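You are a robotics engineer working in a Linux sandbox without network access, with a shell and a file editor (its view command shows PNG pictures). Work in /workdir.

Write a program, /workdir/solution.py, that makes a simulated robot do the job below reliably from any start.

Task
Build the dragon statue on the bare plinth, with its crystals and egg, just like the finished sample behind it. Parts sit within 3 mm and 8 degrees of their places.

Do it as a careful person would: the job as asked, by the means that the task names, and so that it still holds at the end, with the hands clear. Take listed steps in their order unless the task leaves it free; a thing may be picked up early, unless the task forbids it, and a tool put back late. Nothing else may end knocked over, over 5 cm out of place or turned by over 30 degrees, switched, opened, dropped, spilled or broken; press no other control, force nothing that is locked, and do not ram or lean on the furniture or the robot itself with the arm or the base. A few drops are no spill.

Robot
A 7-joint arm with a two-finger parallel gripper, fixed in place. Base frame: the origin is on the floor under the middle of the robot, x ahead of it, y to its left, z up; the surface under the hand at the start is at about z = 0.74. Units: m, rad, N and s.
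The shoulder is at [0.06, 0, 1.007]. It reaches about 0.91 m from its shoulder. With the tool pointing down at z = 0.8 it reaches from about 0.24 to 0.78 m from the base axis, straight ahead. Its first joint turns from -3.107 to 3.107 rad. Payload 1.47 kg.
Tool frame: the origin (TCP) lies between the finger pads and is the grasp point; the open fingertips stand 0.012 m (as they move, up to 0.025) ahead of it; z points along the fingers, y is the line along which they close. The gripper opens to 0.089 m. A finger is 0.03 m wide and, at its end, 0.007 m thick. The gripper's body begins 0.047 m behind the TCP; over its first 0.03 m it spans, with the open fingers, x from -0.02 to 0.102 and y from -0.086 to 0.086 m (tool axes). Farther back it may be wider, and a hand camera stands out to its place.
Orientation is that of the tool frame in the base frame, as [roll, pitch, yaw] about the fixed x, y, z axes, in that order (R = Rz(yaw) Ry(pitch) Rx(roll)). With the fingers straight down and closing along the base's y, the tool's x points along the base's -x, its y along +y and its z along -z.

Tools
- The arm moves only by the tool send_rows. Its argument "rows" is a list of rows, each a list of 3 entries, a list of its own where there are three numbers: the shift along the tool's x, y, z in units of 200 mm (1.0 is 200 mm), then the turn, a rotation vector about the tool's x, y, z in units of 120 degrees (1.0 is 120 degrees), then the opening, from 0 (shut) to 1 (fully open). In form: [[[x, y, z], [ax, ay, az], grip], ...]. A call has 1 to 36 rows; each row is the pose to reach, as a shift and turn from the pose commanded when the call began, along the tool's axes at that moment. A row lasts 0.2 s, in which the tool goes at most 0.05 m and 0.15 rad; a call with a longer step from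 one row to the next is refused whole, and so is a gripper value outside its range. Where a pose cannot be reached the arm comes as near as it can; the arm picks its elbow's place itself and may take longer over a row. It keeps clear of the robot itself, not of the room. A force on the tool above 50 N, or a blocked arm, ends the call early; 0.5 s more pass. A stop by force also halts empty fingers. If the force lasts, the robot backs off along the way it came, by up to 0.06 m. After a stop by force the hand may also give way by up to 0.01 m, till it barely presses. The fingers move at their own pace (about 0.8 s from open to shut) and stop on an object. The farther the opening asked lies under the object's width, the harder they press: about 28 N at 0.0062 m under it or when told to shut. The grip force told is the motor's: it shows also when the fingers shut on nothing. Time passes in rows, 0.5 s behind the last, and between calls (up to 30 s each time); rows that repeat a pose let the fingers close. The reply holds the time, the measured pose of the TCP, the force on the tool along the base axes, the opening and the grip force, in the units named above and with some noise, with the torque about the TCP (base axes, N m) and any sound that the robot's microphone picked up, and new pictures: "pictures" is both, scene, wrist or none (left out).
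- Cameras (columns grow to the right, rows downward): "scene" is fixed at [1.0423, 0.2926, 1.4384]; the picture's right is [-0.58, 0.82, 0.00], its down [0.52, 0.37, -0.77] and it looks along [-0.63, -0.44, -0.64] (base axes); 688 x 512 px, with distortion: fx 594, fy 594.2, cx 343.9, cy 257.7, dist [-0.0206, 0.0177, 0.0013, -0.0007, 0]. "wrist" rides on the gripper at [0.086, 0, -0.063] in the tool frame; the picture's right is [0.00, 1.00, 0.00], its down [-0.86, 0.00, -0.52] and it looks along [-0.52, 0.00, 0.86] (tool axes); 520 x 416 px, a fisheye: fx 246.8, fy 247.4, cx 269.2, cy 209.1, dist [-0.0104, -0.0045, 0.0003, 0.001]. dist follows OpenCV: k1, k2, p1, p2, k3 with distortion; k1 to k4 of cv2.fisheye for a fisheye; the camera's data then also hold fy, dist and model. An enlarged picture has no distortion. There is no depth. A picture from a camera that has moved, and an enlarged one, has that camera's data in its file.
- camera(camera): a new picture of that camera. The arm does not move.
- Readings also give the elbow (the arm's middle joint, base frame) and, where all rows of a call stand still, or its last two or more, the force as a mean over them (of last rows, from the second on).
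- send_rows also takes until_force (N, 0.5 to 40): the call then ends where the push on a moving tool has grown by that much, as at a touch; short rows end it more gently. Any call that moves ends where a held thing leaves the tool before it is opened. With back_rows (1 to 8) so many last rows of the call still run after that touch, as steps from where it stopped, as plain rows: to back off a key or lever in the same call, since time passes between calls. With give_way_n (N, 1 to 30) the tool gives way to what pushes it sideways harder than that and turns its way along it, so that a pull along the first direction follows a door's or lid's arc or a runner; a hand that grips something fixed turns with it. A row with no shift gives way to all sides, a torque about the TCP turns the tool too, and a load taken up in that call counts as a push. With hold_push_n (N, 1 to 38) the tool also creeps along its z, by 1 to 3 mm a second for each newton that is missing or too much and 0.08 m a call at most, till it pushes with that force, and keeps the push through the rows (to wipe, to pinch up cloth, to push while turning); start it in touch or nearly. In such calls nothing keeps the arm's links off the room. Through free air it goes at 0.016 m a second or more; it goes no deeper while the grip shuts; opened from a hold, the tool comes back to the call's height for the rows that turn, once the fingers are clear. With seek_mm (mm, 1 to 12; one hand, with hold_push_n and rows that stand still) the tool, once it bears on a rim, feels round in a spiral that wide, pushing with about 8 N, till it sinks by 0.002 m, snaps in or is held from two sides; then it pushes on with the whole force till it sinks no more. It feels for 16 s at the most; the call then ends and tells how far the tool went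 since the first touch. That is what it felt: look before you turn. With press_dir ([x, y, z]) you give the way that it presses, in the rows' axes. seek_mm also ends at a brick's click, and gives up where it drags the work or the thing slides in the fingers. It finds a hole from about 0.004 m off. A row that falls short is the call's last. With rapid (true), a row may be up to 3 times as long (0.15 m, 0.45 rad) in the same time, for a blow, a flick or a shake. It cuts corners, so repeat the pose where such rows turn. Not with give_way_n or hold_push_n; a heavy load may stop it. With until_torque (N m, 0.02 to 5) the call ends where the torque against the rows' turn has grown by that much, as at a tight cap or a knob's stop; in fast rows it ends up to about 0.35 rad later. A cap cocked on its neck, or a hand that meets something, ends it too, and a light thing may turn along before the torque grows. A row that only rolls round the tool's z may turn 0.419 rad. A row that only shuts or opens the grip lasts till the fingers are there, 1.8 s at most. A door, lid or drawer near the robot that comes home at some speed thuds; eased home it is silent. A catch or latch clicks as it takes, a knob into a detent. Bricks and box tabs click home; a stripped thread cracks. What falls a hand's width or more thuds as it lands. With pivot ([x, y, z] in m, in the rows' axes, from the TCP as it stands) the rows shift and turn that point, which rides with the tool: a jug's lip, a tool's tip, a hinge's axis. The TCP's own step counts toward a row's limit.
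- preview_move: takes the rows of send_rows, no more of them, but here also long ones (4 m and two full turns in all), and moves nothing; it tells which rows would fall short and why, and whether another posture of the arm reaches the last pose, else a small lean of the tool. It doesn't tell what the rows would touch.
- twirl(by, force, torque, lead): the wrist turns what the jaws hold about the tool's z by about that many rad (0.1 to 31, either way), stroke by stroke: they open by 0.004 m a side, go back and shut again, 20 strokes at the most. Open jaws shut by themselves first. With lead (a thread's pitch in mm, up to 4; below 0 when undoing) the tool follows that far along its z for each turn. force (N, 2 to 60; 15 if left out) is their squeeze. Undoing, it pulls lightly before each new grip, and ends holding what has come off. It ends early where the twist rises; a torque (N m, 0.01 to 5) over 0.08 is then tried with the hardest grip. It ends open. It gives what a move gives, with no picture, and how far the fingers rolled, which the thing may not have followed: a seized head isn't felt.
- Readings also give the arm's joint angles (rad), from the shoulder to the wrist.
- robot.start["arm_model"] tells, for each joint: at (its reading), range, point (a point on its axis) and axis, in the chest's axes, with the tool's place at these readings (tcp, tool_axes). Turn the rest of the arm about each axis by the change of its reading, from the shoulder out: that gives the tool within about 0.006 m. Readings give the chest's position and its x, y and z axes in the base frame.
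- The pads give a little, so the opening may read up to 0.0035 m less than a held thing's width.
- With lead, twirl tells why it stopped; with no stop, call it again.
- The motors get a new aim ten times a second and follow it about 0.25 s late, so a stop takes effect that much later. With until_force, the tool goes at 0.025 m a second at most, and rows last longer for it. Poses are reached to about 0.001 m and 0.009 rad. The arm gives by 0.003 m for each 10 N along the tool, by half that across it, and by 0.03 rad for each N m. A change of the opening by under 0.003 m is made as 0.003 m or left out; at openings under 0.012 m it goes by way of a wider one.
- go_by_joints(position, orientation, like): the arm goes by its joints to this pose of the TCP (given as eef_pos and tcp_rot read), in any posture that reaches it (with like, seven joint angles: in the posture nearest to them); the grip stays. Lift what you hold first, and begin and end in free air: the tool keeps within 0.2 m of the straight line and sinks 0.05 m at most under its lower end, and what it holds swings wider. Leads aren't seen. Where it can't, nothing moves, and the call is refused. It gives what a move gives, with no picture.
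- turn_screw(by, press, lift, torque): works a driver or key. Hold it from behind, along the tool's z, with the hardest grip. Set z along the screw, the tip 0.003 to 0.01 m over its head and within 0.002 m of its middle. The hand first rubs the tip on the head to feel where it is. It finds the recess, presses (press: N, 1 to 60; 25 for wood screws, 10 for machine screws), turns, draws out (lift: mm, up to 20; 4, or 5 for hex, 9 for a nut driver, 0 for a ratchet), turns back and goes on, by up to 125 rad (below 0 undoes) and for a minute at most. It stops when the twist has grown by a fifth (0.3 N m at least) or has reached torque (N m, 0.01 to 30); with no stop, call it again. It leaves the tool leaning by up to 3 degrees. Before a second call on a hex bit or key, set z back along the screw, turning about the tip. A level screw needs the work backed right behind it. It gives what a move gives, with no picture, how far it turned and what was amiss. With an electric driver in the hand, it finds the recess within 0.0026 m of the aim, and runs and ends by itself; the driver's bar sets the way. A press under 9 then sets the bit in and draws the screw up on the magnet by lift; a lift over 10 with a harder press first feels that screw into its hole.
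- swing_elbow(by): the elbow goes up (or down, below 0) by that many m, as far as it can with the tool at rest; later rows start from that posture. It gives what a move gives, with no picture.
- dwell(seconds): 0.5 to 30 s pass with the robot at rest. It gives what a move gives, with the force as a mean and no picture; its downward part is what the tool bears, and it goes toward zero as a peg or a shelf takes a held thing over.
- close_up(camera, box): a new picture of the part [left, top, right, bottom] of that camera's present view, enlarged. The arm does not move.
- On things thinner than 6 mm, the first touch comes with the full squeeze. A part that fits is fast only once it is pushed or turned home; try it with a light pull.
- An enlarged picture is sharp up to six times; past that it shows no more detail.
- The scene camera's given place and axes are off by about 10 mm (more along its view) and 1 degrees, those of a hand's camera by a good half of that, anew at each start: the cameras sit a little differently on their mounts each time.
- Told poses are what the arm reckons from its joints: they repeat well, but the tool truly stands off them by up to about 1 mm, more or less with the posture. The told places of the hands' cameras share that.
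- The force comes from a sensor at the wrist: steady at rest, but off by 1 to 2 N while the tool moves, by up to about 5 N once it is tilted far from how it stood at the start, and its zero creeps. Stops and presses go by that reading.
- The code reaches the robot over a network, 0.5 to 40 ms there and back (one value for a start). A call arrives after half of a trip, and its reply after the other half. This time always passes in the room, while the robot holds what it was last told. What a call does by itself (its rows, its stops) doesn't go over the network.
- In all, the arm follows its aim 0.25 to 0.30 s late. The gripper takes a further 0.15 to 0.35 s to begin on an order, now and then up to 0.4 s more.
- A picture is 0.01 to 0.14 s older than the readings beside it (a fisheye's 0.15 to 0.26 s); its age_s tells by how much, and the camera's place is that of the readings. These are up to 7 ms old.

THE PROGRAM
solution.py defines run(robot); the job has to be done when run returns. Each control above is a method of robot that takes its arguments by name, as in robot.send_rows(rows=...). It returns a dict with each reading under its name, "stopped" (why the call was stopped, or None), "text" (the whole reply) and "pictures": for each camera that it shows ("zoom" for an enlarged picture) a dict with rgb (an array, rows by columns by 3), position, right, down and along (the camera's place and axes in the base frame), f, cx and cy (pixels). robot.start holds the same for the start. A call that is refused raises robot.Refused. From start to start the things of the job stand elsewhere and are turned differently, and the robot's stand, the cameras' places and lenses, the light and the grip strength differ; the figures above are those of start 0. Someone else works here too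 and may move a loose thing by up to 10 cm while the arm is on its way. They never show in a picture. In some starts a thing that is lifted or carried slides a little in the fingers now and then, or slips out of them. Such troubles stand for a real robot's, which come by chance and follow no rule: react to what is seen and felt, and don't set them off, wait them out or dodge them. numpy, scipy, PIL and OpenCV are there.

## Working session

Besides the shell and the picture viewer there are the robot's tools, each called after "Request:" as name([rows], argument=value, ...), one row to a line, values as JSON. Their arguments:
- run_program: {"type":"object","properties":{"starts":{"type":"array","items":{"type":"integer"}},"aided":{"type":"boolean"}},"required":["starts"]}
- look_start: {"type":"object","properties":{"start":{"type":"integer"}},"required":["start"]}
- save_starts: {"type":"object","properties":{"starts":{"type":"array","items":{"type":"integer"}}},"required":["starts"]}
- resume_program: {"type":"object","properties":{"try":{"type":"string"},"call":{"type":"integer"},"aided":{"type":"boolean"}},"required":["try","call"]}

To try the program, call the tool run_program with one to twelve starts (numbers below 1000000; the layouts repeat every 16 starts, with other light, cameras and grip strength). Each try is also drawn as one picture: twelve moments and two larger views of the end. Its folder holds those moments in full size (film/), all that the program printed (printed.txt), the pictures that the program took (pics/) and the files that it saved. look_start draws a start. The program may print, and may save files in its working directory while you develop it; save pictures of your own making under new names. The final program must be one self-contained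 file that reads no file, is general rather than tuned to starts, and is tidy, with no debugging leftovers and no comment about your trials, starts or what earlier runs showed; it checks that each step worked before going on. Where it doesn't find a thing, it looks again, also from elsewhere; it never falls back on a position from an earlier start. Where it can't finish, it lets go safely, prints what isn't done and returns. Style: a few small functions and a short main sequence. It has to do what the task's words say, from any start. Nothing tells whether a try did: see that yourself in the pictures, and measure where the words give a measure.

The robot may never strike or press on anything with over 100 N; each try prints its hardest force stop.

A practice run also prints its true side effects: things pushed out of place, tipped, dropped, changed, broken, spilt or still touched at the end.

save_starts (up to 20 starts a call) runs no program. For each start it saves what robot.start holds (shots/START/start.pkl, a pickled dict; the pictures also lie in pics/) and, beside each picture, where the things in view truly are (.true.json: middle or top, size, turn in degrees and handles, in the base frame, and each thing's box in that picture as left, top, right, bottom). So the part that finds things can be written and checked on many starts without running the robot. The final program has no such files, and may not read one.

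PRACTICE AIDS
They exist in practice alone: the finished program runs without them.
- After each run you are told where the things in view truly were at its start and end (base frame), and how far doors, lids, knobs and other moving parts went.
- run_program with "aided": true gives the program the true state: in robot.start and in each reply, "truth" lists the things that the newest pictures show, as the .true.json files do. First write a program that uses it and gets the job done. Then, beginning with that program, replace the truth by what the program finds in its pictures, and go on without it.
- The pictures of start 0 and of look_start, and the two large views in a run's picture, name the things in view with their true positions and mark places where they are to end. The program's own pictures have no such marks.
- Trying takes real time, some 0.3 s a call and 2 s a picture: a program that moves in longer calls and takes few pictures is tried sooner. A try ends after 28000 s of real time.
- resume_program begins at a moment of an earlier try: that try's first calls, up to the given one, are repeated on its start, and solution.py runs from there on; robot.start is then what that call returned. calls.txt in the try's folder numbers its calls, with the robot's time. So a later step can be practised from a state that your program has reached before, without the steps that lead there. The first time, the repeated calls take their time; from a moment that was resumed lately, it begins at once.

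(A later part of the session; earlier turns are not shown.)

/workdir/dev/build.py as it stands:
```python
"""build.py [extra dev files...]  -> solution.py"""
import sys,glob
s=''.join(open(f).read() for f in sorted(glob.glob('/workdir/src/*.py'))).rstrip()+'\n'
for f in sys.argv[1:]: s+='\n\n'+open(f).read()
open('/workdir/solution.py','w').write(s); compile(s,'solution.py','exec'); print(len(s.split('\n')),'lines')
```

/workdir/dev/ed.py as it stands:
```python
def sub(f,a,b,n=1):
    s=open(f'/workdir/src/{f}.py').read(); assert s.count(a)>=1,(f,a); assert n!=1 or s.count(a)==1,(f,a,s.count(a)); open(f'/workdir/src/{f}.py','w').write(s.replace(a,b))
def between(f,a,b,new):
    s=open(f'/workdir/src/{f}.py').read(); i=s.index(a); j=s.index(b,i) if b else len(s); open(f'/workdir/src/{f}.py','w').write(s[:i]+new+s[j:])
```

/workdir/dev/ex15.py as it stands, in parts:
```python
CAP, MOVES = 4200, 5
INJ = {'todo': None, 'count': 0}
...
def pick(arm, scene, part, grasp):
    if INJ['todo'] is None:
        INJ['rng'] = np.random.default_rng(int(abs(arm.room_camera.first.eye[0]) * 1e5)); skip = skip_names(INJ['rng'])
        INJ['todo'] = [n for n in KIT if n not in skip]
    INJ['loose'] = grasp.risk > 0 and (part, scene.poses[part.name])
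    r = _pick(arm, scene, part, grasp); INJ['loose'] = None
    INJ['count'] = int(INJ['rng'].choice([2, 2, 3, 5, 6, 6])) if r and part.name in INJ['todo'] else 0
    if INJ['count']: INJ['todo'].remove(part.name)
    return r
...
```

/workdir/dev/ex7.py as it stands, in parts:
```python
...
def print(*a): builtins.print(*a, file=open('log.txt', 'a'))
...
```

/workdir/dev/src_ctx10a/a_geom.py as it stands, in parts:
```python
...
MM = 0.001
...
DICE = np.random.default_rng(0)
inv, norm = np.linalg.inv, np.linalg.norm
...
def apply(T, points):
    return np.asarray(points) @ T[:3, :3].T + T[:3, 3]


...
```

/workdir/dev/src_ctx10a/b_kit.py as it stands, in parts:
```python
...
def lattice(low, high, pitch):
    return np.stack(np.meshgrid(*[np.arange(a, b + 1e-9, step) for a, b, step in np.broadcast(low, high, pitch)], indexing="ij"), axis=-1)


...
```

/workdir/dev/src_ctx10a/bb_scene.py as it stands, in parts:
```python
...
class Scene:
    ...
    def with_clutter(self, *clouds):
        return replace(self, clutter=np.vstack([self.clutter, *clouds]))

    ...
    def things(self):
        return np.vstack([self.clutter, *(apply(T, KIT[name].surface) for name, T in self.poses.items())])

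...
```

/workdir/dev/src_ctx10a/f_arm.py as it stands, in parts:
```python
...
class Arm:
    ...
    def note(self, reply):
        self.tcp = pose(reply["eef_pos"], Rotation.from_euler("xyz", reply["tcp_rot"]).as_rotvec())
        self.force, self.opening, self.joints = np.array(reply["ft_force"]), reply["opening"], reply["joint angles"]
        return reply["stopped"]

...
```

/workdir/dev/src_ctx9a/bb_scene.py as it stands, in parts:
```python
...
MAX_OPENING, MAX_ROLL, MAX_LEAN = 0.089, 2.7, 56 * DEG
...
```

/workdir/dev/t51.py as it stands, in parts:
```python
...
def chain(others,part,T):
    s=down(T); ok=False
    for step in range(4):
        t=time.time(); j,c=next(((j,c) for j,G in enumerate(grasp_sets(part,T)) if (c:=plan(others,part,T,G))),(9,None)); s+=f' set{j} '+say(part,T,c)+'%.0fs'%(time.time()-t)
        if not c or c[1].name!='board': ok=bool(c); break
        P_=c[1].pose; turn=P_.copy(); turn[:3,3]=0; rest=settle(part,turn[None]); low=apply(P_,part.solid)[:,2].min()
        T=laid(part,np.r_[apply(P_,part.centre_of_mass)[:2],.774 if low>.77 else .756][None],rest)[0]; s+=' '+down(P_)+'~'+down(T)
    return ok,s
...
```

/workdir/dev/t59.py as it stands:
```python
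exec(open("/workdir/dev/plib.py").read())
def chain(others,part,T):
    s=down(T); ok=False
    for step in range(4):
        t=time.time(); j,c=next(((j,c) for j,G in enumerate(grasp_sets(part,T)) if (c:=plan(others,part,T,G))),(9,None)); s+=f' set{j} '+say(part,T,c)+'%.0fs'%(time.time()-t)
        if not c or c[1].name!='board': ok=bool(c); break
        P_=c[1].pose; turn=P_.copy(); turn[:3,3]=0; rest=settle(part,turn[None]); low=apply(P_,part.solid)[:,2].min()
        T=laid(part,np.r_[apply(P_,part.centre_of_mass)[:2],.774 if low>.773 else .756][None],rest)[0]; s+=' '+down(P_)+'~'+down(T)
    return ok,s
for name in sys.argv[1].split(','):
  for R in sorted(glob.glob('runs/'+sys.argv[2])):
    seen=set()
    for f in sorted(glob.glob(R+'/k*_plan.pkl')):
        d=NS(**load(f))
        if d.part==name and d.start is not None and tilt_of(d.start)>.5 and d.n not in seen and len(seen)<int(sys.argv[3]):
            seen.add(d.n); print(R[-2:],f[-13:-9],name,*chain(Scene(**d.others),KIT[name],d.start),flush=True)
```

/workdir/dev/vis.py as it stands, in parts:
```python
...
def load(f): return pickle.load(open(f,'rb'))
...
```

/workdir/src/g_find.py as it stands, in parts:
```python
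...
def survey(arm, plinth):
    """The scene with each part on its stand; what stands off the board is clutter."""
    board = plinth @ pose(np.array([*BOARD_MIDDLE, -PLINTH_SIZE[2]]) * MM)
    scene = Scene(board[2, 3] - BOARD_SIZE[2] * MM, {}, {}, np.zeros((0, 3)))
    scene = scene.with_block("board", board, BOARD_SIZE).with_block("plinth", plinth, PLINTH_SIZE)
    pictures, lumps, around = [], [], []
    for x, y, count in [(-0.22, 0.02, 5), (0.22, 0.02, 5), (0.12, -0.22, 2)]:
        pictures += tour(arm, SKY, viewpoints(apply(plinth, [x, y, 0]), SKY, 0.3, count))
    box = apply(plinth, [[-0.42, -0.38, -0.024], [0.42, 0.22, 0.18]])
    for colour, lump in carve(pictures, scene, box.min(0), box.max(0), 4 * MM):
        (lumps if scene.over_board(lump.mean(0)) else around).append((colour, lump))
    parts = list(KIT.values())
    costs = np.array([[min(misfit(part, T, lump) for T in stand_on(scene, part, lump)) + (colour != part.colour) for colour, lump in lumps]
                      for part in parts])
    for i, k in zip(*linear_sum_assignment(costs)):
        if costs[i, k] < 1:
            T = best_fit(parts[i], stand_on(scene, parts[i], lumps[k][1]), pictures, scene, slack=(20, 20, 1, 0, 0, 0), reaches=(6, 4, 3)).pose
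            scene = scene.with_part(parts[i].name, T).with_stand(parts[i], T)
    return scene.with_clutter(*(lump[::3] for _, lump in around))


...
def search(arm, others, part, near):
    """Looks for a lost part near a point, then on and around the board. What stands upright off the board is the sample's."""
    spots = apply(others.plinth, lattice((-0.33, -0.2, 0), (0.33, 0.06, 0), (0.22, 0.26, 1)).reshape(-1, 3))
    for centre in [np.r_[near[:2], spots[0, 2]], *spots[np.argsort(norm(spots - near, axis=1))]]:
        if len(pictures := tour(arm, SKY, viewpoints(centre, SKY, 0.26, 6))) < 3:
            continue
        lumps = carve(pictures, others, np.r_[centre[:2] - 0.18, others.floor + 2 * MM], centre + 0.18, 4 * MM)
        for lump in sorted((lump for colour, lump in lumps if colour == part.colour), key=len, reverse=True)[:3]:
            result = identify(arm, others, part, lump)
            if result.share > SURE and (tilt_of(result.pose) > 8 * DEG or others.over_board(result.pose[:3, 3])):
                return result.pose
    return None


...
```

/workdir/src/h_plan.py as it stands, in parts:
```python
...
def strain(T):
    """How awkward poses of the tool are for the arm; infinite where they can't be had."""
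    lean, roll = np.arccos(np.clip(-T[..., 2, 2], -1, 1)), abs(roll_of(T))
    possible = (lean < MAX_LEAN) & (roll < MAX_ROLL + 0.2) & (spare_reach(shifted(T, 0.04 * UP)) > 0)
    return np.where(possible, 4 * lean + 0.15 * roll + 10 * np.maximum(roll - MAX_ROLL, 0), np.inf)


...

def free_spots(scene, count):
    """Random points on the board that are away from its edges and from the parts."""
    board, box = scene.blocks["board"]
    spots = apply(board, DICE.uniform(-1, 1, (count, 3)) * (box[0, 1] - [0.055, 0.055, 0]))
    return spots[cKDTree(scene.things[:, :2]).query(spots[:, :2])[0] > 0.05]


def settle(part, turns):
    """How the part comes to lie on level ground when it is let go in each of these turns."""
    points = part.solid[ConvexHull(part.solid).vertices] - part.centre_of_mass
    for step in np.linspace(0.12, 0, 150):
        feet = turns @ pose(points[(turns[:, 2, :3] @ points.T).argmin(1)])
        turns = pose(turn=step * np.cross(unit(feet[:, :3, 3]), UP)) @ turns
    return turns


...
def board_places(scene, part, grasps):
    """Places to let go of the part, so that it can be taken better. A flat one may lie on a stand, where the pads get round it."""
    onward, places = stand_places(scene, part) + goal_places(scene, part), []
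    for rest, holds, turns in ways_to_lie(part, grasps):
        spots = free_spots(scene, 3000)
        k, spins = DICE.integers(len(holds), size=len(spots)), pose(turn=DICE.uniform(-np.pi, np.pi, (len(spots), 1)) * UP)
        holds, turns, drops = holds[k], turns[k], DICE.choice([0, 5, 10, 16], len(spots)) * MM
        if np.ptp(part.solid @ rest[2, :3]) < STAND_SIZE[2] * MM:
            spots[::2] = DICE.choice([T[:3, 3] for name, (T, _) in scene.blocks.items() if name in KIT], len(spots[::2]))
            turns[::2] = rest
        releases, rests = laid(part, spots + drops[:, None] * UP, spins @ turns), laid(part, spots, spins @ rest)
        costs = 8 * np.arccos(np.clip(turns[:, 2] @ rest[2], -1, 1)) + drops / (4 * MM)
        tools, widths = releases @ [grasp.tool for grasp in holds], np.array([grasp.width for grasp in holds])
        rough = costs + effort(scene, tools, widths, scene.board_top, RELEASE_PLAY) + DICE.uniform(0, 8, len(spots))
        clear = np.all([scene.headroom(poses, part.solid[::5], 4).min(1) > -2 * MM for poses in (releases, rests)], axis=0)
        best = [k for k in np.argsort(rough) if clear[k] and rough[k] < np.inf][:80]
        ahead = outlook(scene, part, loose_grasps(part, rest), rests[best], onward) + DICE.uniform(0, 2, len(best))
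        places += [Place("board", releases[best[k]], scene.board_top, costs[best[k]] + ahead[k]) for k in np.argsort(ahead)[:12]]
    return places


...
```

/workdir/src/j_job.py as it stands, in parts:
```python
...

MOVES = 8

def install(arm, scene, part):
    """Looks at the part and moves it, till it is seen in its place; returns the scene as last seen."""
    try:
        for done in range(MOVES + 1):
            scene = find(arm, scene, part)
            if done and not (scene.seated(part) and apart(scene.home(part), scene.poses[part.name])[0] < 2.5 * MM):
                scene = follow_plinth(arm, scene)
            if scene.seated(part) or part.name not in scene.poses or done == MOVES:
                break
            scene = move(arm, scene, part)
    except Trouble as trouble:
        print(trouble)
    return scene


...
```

```bash
cd /workdir; cat > /tmp/e2.py <<'EOF'
import sys; sys.path.insert(0,'dev')
from ed import *
between('h_plan','def free_spots','def settle','''def free_spots(scene, count):
    """Random points on the board and on the plinth that are away from their edges and from the parts."""
    spots = np.vstack([apply(T, DICE.uniform(-1, 1, (count, 3)) * (box[0, 1] - [margin, margin, 0]))
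                       for (T, box), margin in ((scene.blocks["board"], 0.06), (scene.blocks["plinth"], 0.035))])
    return spots[cKDTree(scene.things[:, :2]).query(spots[:, :2])[0] > 0.05]


''')
sub('h_plan','free_spots(scene, 3000)','free_spots(scene, 2000)')
sub('h_plan','''+ drops / (4 * MM)
''','''+ drops / (4 * MM) + 30 * abs(apply(inv(scene.plinth), spots)[:, 1])
''')
sub('h_plan','''    return np.where(possible, 4 * lean + 0.15 * roll + 10 * np.maximum(roll - MAX_ROLL, 0), np.inf)''',
'''    return np.where(possible, 4 * lean + 15 * T[..., 2, 1] ** 2 + 0.15 * roll + 10 * np.maximum(roll - MAX_ROLL, 0), np.inf)''')
sub('h_plan','''"""How awkward poses of the tool are for the arm; infinite where they can't be had."""''','''"""How awkward poses of the tool are, also with one finger under the other; infinite where they can't be had."""''')
sub('g_find','''    """The scene with each part on its stand; what stands off the board is clutter."""''','''    """The scene with each part on its stand; what stands off the board is clutter, and a fence keeps the hand from what lies beyond."""''')
sub('g_find','''    return scene.with_clutter(*(lump[::3] for _, lump in around))''','''    fence = lattice((-0.55, -0.3, -0.04), (0.55, 0.3, 0.16), (1.1, 0.025, 0.025)).reshape(-1, 3)
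    return scene.with_clutter(apply(plinth, fence), *(lump[::3] for _, lump in around))''')
sub('g_find','''        for lump in sorted((lump for colour, lump in lumps if colour == part.colour), key=len, reverse=True)[:3]:''',
'''        lumps = [lump for colour, lump in lumps if colour == part.colour and abs(apply(inv(others.plinth), lump.mean(0))[0]) < 0.38]
        for lump in sorted(lumps, key=len, reverse=True)[:3]:''')
EOF
python3 /tmp/e2.py; sed -i 's/\.774 if low>\.773 else \.756/.784 if low>.783 and abs(apply(inv(others.plinth),apply(P_,part.centre_of_mass))[0])<.1 else .774 if low>.773 else .756/' dev/t59.py; sed -i 's/\.774 if low>\.77 else \.756/.784 if low>.783 and abs(apply(inv(others.plinth),apply(P_,part.centre_of_mass))[0])<.1 else .774 if low>.773 else .756/' dev/t51.py; (timeout 500 python3 dev/t59.py tail '026*' 2 > /tmp/o1.txt 2>&1 &  timeout 500 python3 dev/t59.py egg '026*' 2 > /tmp/o2.txt 2>&1; wait); cat /tmp/o1.txt /tmp/o2.txt
```

```text
86 k003 tail True 175/-151 set0 [board c22 27>54 w21 r3.9 z28]17s 94/180~70/-123 set0 [stand c0 18>54 w15 r6.0 z3]1s
86 k006 tail True 145/88 set0 [board c21 36>63 w10 r6.4 z27]6s 116/-92~70/-123 set0 [stand c0 18>54 w15 r5.9 z3]1s
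87 k002 tail False 140/65 set0 [board c41 0>7 w13 r7.4 z32]7s 144/74~144/74 set0 [board c42 9>13 w34 r6.2 z32]4s 141/66~141/66 set0 [board c40 0>7 w35 r6.9 z27]8s 134/65~141/66 set0 [board c20 45>54 w34 r7.3 z27]6s 106/-62~60/-103
87 k005 tail True 140/64 set0 [board c18 54>63 w35 r5.7 z27]5s 91/-72~60/-104 set0 [stand c0 0>60 w15 r6.3 z3]1s
88 k002 tail True 81/-90 set0 [board c17 0>10 w37 r3.0 z27]14s 71/-87~61/-105 set0 [stand c0 0>61 w12 r7.4 z2]1s
88 k005 tail True 68/-122 set0 [stand c0 9>59 w12 r7.3 z2]1s
89 k002 tail True 59/-102 set0 [board c12 0>1 w38 r9.3 z27]8s 60/-103~61/-105 set0 [stand c12 63>61 w19 r8.7 z11]1s
89 k005 tail True 58/-101 set0 [stand c0 0>58 w12 r6.8 z1]1s
90 k002 tail True 69/-87 set0 [stand c2 9>61 w22 r4.8 z7]2s
90 k004 tail True 59/-102 set0 [stand c0 0>59 w21 r5.2 z3]1s
91 k003 tail True 179/117 set0 [board c13 54>55 w20 r3.8 z27]10s 72/-14~44/-4 set0 [stand c0 36>8 w20 r5.0 z2]1s
92 k002 tail True 141/66 set0 [board c41 18>17 w12 r6.1 z28]5s 141/66~141/66 set0 [board c40 0>0 w35 r6.3 z28]5s 141/66~141/66 set0 [board c21 54>62 w34 r6.2 z28]7s 89/-67~60/-103 set0 [stand c0 0>60 w15 r7.2 z3]1s
92 k005 tail True 144/84 set0 [board c22 63>36 w67 r11.7 z38]5s 109/-138~70/-123 set0 [stand c0 18>54 w15 r6.1 z3]1s
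94 k003 tail True 140/65 set0 [board c41 0>1 w13 r7.0 z32]5s 141/66~141/66 set0 [board c40 0>0 w35 r6.3 z27]5s 141/66~141/66 set0 [board c19 54>63 w34 r6.2 z27]10s 90/-70~60/-103 set0 [stand c0 0>60 w15 r6.7 z3]1s
94 k005 tail True 140/66 set0 [board c40 18>17 w12 r5.6 z27]6s 141/66~141/66 set0 [board c20 54>44 w34 r6.2 z27]6s 106/-61~59/-102 set0 [stand c0 0>59 w21 r5.5 z3]1s
95 k002 tail True 140/67 set0 [board c42 0>5 w13 r7.4 z33]7s 144/74~144/74 set0 [board c19 54>61 w34 r7.3 z28]6s 87/-56~60/-103 set0 [stand c0 0>60 w15 r6.9 z3]1s
95 k004 tail True 59/-103 set0 [stand c0 0>59 w15 r6.3 z3]1s
86 k022 egg False 84/66 set9 NONE80s
87 k012 egg True 104/0 set0 [board c13 0>17 w25 r1.4 z32]10s 87/1~87/1 set0 [stand c2 54>33 w25 r3.8 z9]2s
87 k015 egg True 104/4 set0 [stand c2 63>41 w25 r5.2 z9]1s
89 k010 egg True 104/88 set0 [stand c12 54>50 w25 r5.6 z12]2s
89 k016 egg True 104/-24 set0 [stand c2 63>41 w25 r5.3 z8]1s
90 k019 egg True 82/9 set0 [stand c0 18>64 w25 r4.2 z6]2s
91 k010 egg True 104/-108 set0 [stand c2 63>41 w25 r5.6 z8]2s
91 k018 egg True 104/78 set0 [stand c7 54>50 w25 r5.1 z10]1s
92 k023 egg False 104/-22 set9 NONE71s
93 k006 egg True 104/-112 set0 [board c11 9>8 w25 r1.5 z27]9s 87/-112~87/-112 set0 [stand c2 63>24 w25 r2.6 z9]1s
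93 k009 egg True 104/-25 set0 [stand c2 63>41 w25 r5.3 z9]1s
94 k020 egg True 104/-48 set0 [board c14 9>15 w25 r1.5 z28]8s 99/-52~99/-52 set0 [stand c2 45>54 w25 r5.9 z9]1s
94 k023 egg True 104/137 set0 [stand c7 45>59 w25 r5.8 z11]1s
95 k020 egg True 104/-123 set0 [stand c2 63>41 w25 r5.6 z9]1s
```

```bash
cd /workdir; cat > /tmp/e3.py <<'EOF'
import sys; sys.path.insert(0,'dev')
from ed import *
sub('j_job','MOVES = 8','MOVES, PATIENCE = 14, 9000')
sub('j_job','or done == MOVES:','or done == MOVES or arm.time > PATIENCE:')
sub('f_arm','''        self.force, self.opening, self.joints = np.array(reply["ft_force"]), reply["opening"], reply["joint angles"]''',
'''        self.time, self.force, self.opening, self.joints = reply["t"], np.array(reply["ft_force"]), reply["opening"], reply["joint angles"]''')
EOF
python3 /tmp/e3.py; python3 -c "
import pickle,glob
d=pickle.load(open(glob.glob('shots/*/start.pkl')[0],'rb')); print({k:type(v).__name__ for k,v in d.items()})"; python3 dev/sumy.py '02[345]*' body,neck,head; (timeout 560 python3 dev/t51.py body 12 > /tmp/o1.txt 2>&1 &  timeout 560 python3 dev/t51.py neck,head 8 > /tmp/o2.txt 2>&1; wait); cat /tmp/o1.txt /tmp/o2.txt
```

```text
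{'stopped': 'NoneType', 'text': 'str', 't': 'float', 'eef_pos': 'list', 'tcp_rot': 'list', 'ft_force': 'list', 'ft_torque': 'list', 'opening': 'float', 'gripper_force': 'float', 'joint angles': 'list', 'elbow': 'list', 'chest position': 'list', 'chest axes': 'list', 'pictures': 'dict', 'arm_model': 'dict'}
70 head @3368: L.91 DROP GONE I.85t55 [goal 27>55 w10 r8] Px0.0 L.89t66 [stand 18>51 w23 r8] Px4.1 L.86t59 [board 36>25 w26 r5] Px6.5 L.34t63! I.86t90 [board 18>20 w39 r3] P H.88 down L.82t90 FAIL
72 body @1945: L.90 DROP GONE I.26t45! I.29t19! I.27t98! I.34t108! LOST
73 head @3044: L.89 H.82 >g DROP LOST
74 neck @1709: L.93 left GONE I.85t100 [stand 45>55 w21 r4] P H.91 >b53 REF down L.23t107! I.94t84 [stand 36>48 w21 r2] P H.91 >s48 in L.91 [g] P H.95 >g in L.77 OK
74 head @2953: L.90 DROP GONE I.87t38 [stand 9>31 w36 r4] P H.37! H.35! >s31 inX H.31! H.27! >s31 inX H.26! H.28! >g31 inX H.28! H.30! >g31 inX H.33! H.32! >b27 down L.54t41! I.88t91 [board 0>17 w44 r4] P H.88 down L.94t90 [stand 45>48 w63 r7] P H.85 >s49 REF left inX left GONE I.55t91! I.91 [g] P H.92 >g in L.85 OK
75 neck @1844: L.93 DROP GONE I.84t94 [board 9>10 w27 r3] P H.85 NONE down I.86t116 [board 27>4 w10 r2] P H.94 down L.93t96 [stand 45>54 w19 r4] P H.87 >s52 in L.95 [g] P H.87 >g in L.89 OK
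75 head @3048: L.90 DROP GONE I.87t36 [stand 0>36 w36 r4] P H.93 >s29 in L.90 [g] P H.91 >g in L.93 OK
76 head @3379: L.87 DROP GONE I.53t66! I.82t90 [board 18>3 w43 r4] P H.78 down L.83t89 [stand 45>48 w63 r8] P H.89 >s48 in L.79 [g] P H.88 >g in L.85 OK
77 head @3212: L.90 [g] Px39.5 L.92 DROP GONE I.90t44 [stand 9>51 w14 r6] P H.86 >s51 in L.92 [g] P H.90 >g in L.82 OK
body [ 0.59 -0.14] [ 0.44 -0.04] OK  100/90 set0 [stand c0 54>47 w64 r8.3 z3]4s
body [ 0.69 -0.19] [ 0.56 -0.08] OK  36/-88 set0 [stand c0 18>19 w64 r5.4 z3]5s
body [ 0.64 -0.19] [ 0.5  -0.08] OK  100/-90 set0 [stand c11 54>50 w78 r11.0 z13]5s
body [ 0.69 -0.19] [ 0.53 -0.07] OK  101/87 set0 [stand c0 63>39 w64 r5.9 z3]5s
body [ 0.54 -0.14] [0.38 0.  ] OK  37/89 set0 [stand c0 18>19 w64 r5.1 z3]6s
body [ 0.54 -0.09] [ 0.41 -0.04] OK  100/-90 set0 [stand c0 63>38 w64 r6.8 z3]4s
body [ 0.59 -0.14] [ 0.46 -0.18] OK  100/-90 set0 [board c16 27>63 w62 r4.6 z33]28s 14/-45~37/-49 set0 [stand c0 18>19 w62 r6.6 z3]7s
body [ 0.69 -0.14] [ 0.57 -0.05] OK  180/-107 set0 [board c15 63>0 w63 r4.3 z28]37s 117/-177~94/180 set0 [stand c0 36>58 w48 r3.2 z3]4s
body [ 0.64 -0.14] [ 0.53 -0.12] OK  180/138 set0 [board c18 18>59 w68 r8.2 z5]23s 108/-172~94/180 set0 [stand c0 36>58 w49 r3.3 z3]4s
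body [ 0.59 -0.09] [0.44 0.03] OK  37/-50 set0 [stand c0 18>19 w62 r6.6 z3]4s
body [ 0.64 -0.14] [ 0.5 -0.1] OK  108/-44 set0 [stand c0 54>54 w62 r11.1 z3]3s
body [ 0.64 -0.19] [ 0.53 -0.08] OK  180/-36 set0 [board c16 0>63 w67 r7.0 z33]24s 117/-176~94/180 set0 [stand c0 36>58 w49 r3.2 z3]4s
neck [ 0.59 -0.14] [ 0.6  -0.47] OK  84/180 set0 [stand c2 54>30 w22 r4.7 z9]1s
neck [ 0.69 -0.09] [ 0.68 -0.31] OK  93/87 set0 [board c19 0>43 w67 r4.5 z10]10s 101/44~93/87 set0 [stand c1 63>32 w24 r7.7 z7]1s
neck [ 0.69 -0.09] [ 0.65 -0.31] OK  93/87 set0 [board c18 0>51 w67 r5.1 z0]7s 105/37~93/86 set0 [stand c1 54>40 w24 r7.5 z7]1s
neck [ 0.69 -0.14] [ 0.62 -0.38] OK  93/87 set0 [board c23 0>0 w27 r2.4 z5]10s 93/87~93/87 set0 [stand c2 63>32 w24 r7.8 z7]1s
neck [ 0.69 -0.09] [ 0.68 -0.25] OK  84/167 set0 [stand c3 54>30 w23 r6.2 z9]1s
neck [ 0.64 -0.19] [ 0.6 -0.4] OK  84/-180 set0 [board c15 0>0 w22 r1.3 z16]11s 84/180~84/-180 set0 [stand c0 63>21 w22 r1.2 z5]2s
neck [ 0.64 -0.19] [ 0.62 -0.39] OK  84/180 set0 [board c14 9>10 w22 r1.2 z0]13s 84/176~84/180 set0 [stand c0 63>21 w22 r1.2 z5]2s
neck [ 0.64 -0.09] [ 0.69 -0.34] OK  93/-87 set0 [board c16 27>59 w68 r6.0 z10]9s 108/-0~108/-0 set0 [stand c0 63>45 w21 r2.0 z5]2s
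head [ 0.59 -0.19] [ 0.62 -0.02] OK  90/180 set0 [stand c0 45>45 w34 r3.2 z6]2s
head [ 0.59 -0.19] [ 0.65 -0.05] OK  73/105 set0 [stand c0 18>60 w7 r7.9 z6]1s
head [ 0.59 -0.14] [ 0.48 -0.2 ] OK  74/-106 set0 [board c25 0>0 w44 r8.0 z0]4s 74/-106~74/-106 set0 [stand c0 18>61 w6 r10.8 z6]1s
head [ 0.64 -0.09] [ 0.51 -0.07] OK  73/105 set0 [stand c0 18>60 w7 r7.9 z6]1s
head [ 0.64 -0.09] [0.69 0.07] OK  153/178 set0 [board c26 27>45 w43 r7.2 z5]8s 106/97~73/105 set0 [stand c0 18>60 w7 r7.9 z6]1s
head [ 0.59 -0.09] [0.64 0.07] OK  73/105 set0 [stand c1 18>60 w6 r8.3 z8]1s
head [ 0.59 -0.09] [0.65 0.06] OK  73/1 set0 [stand c0 54>19 w26 r3.1 z6]2s
head [ 0.54 -0.14] [ 0.4  -0.05] OK  73/105 set0 [stand c0 27>54 w6 r8.0 z6]2sTraceback (most recent call last):
  File "/workdir/dev/sumy.py", line 6, in <module>
    for l in open(d+'/log.txt'):
             ~~~~^^^^^^^^^^^^^^
FileNotFoundError: [Errno 2] No such file or directory: 'runs/024_start100/log.txt'
```

```bash
cd /workdir; sed -e 's/^CAP, MOVES = 4200, 5/CAP = 5500/' -e "s/INJ\['todo'\] = \[n for n in KIT if n not in skip\]/INJ['todo'] = ['body', *(str(INJ['rng'].choice(g)) for g in (['tail', 'tail', 'egg'], ['neck', 'head', 'head', 'left wing', 'right wing']))]/" -e '/^def inspect/d' dev/ex15.py > dev/ex17.py; grep -n "todo\|CAP\|inspect" dev/ex17.py; python3 dev/build.py dev/hooks.py dev/ex13.py dev/ex17.py; python3 -c "import ast;ast.parse(open('solution.py').read())"
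```

```text
1:CAP = 5500
2:INJ = {'todo': None, 'count': 0}
6:    if INJ['todo'] is None:
8:        INJ['todo'] = ['body', *(str(INJ['rng'].choice(g)) for g in (['tail', 'tail', 'egg'], ['neck', 'head', 'head', 'left wing', 'right wing']))]
11:    INJ['count'] = int(INJ['rng'].choice([2, 2, 3, 5, 6, 6])) if r and part.name in INJ['todo'] else 0
12:    if INJ['count']: INJ['todo'].remove(part.name)
1775 lines
```

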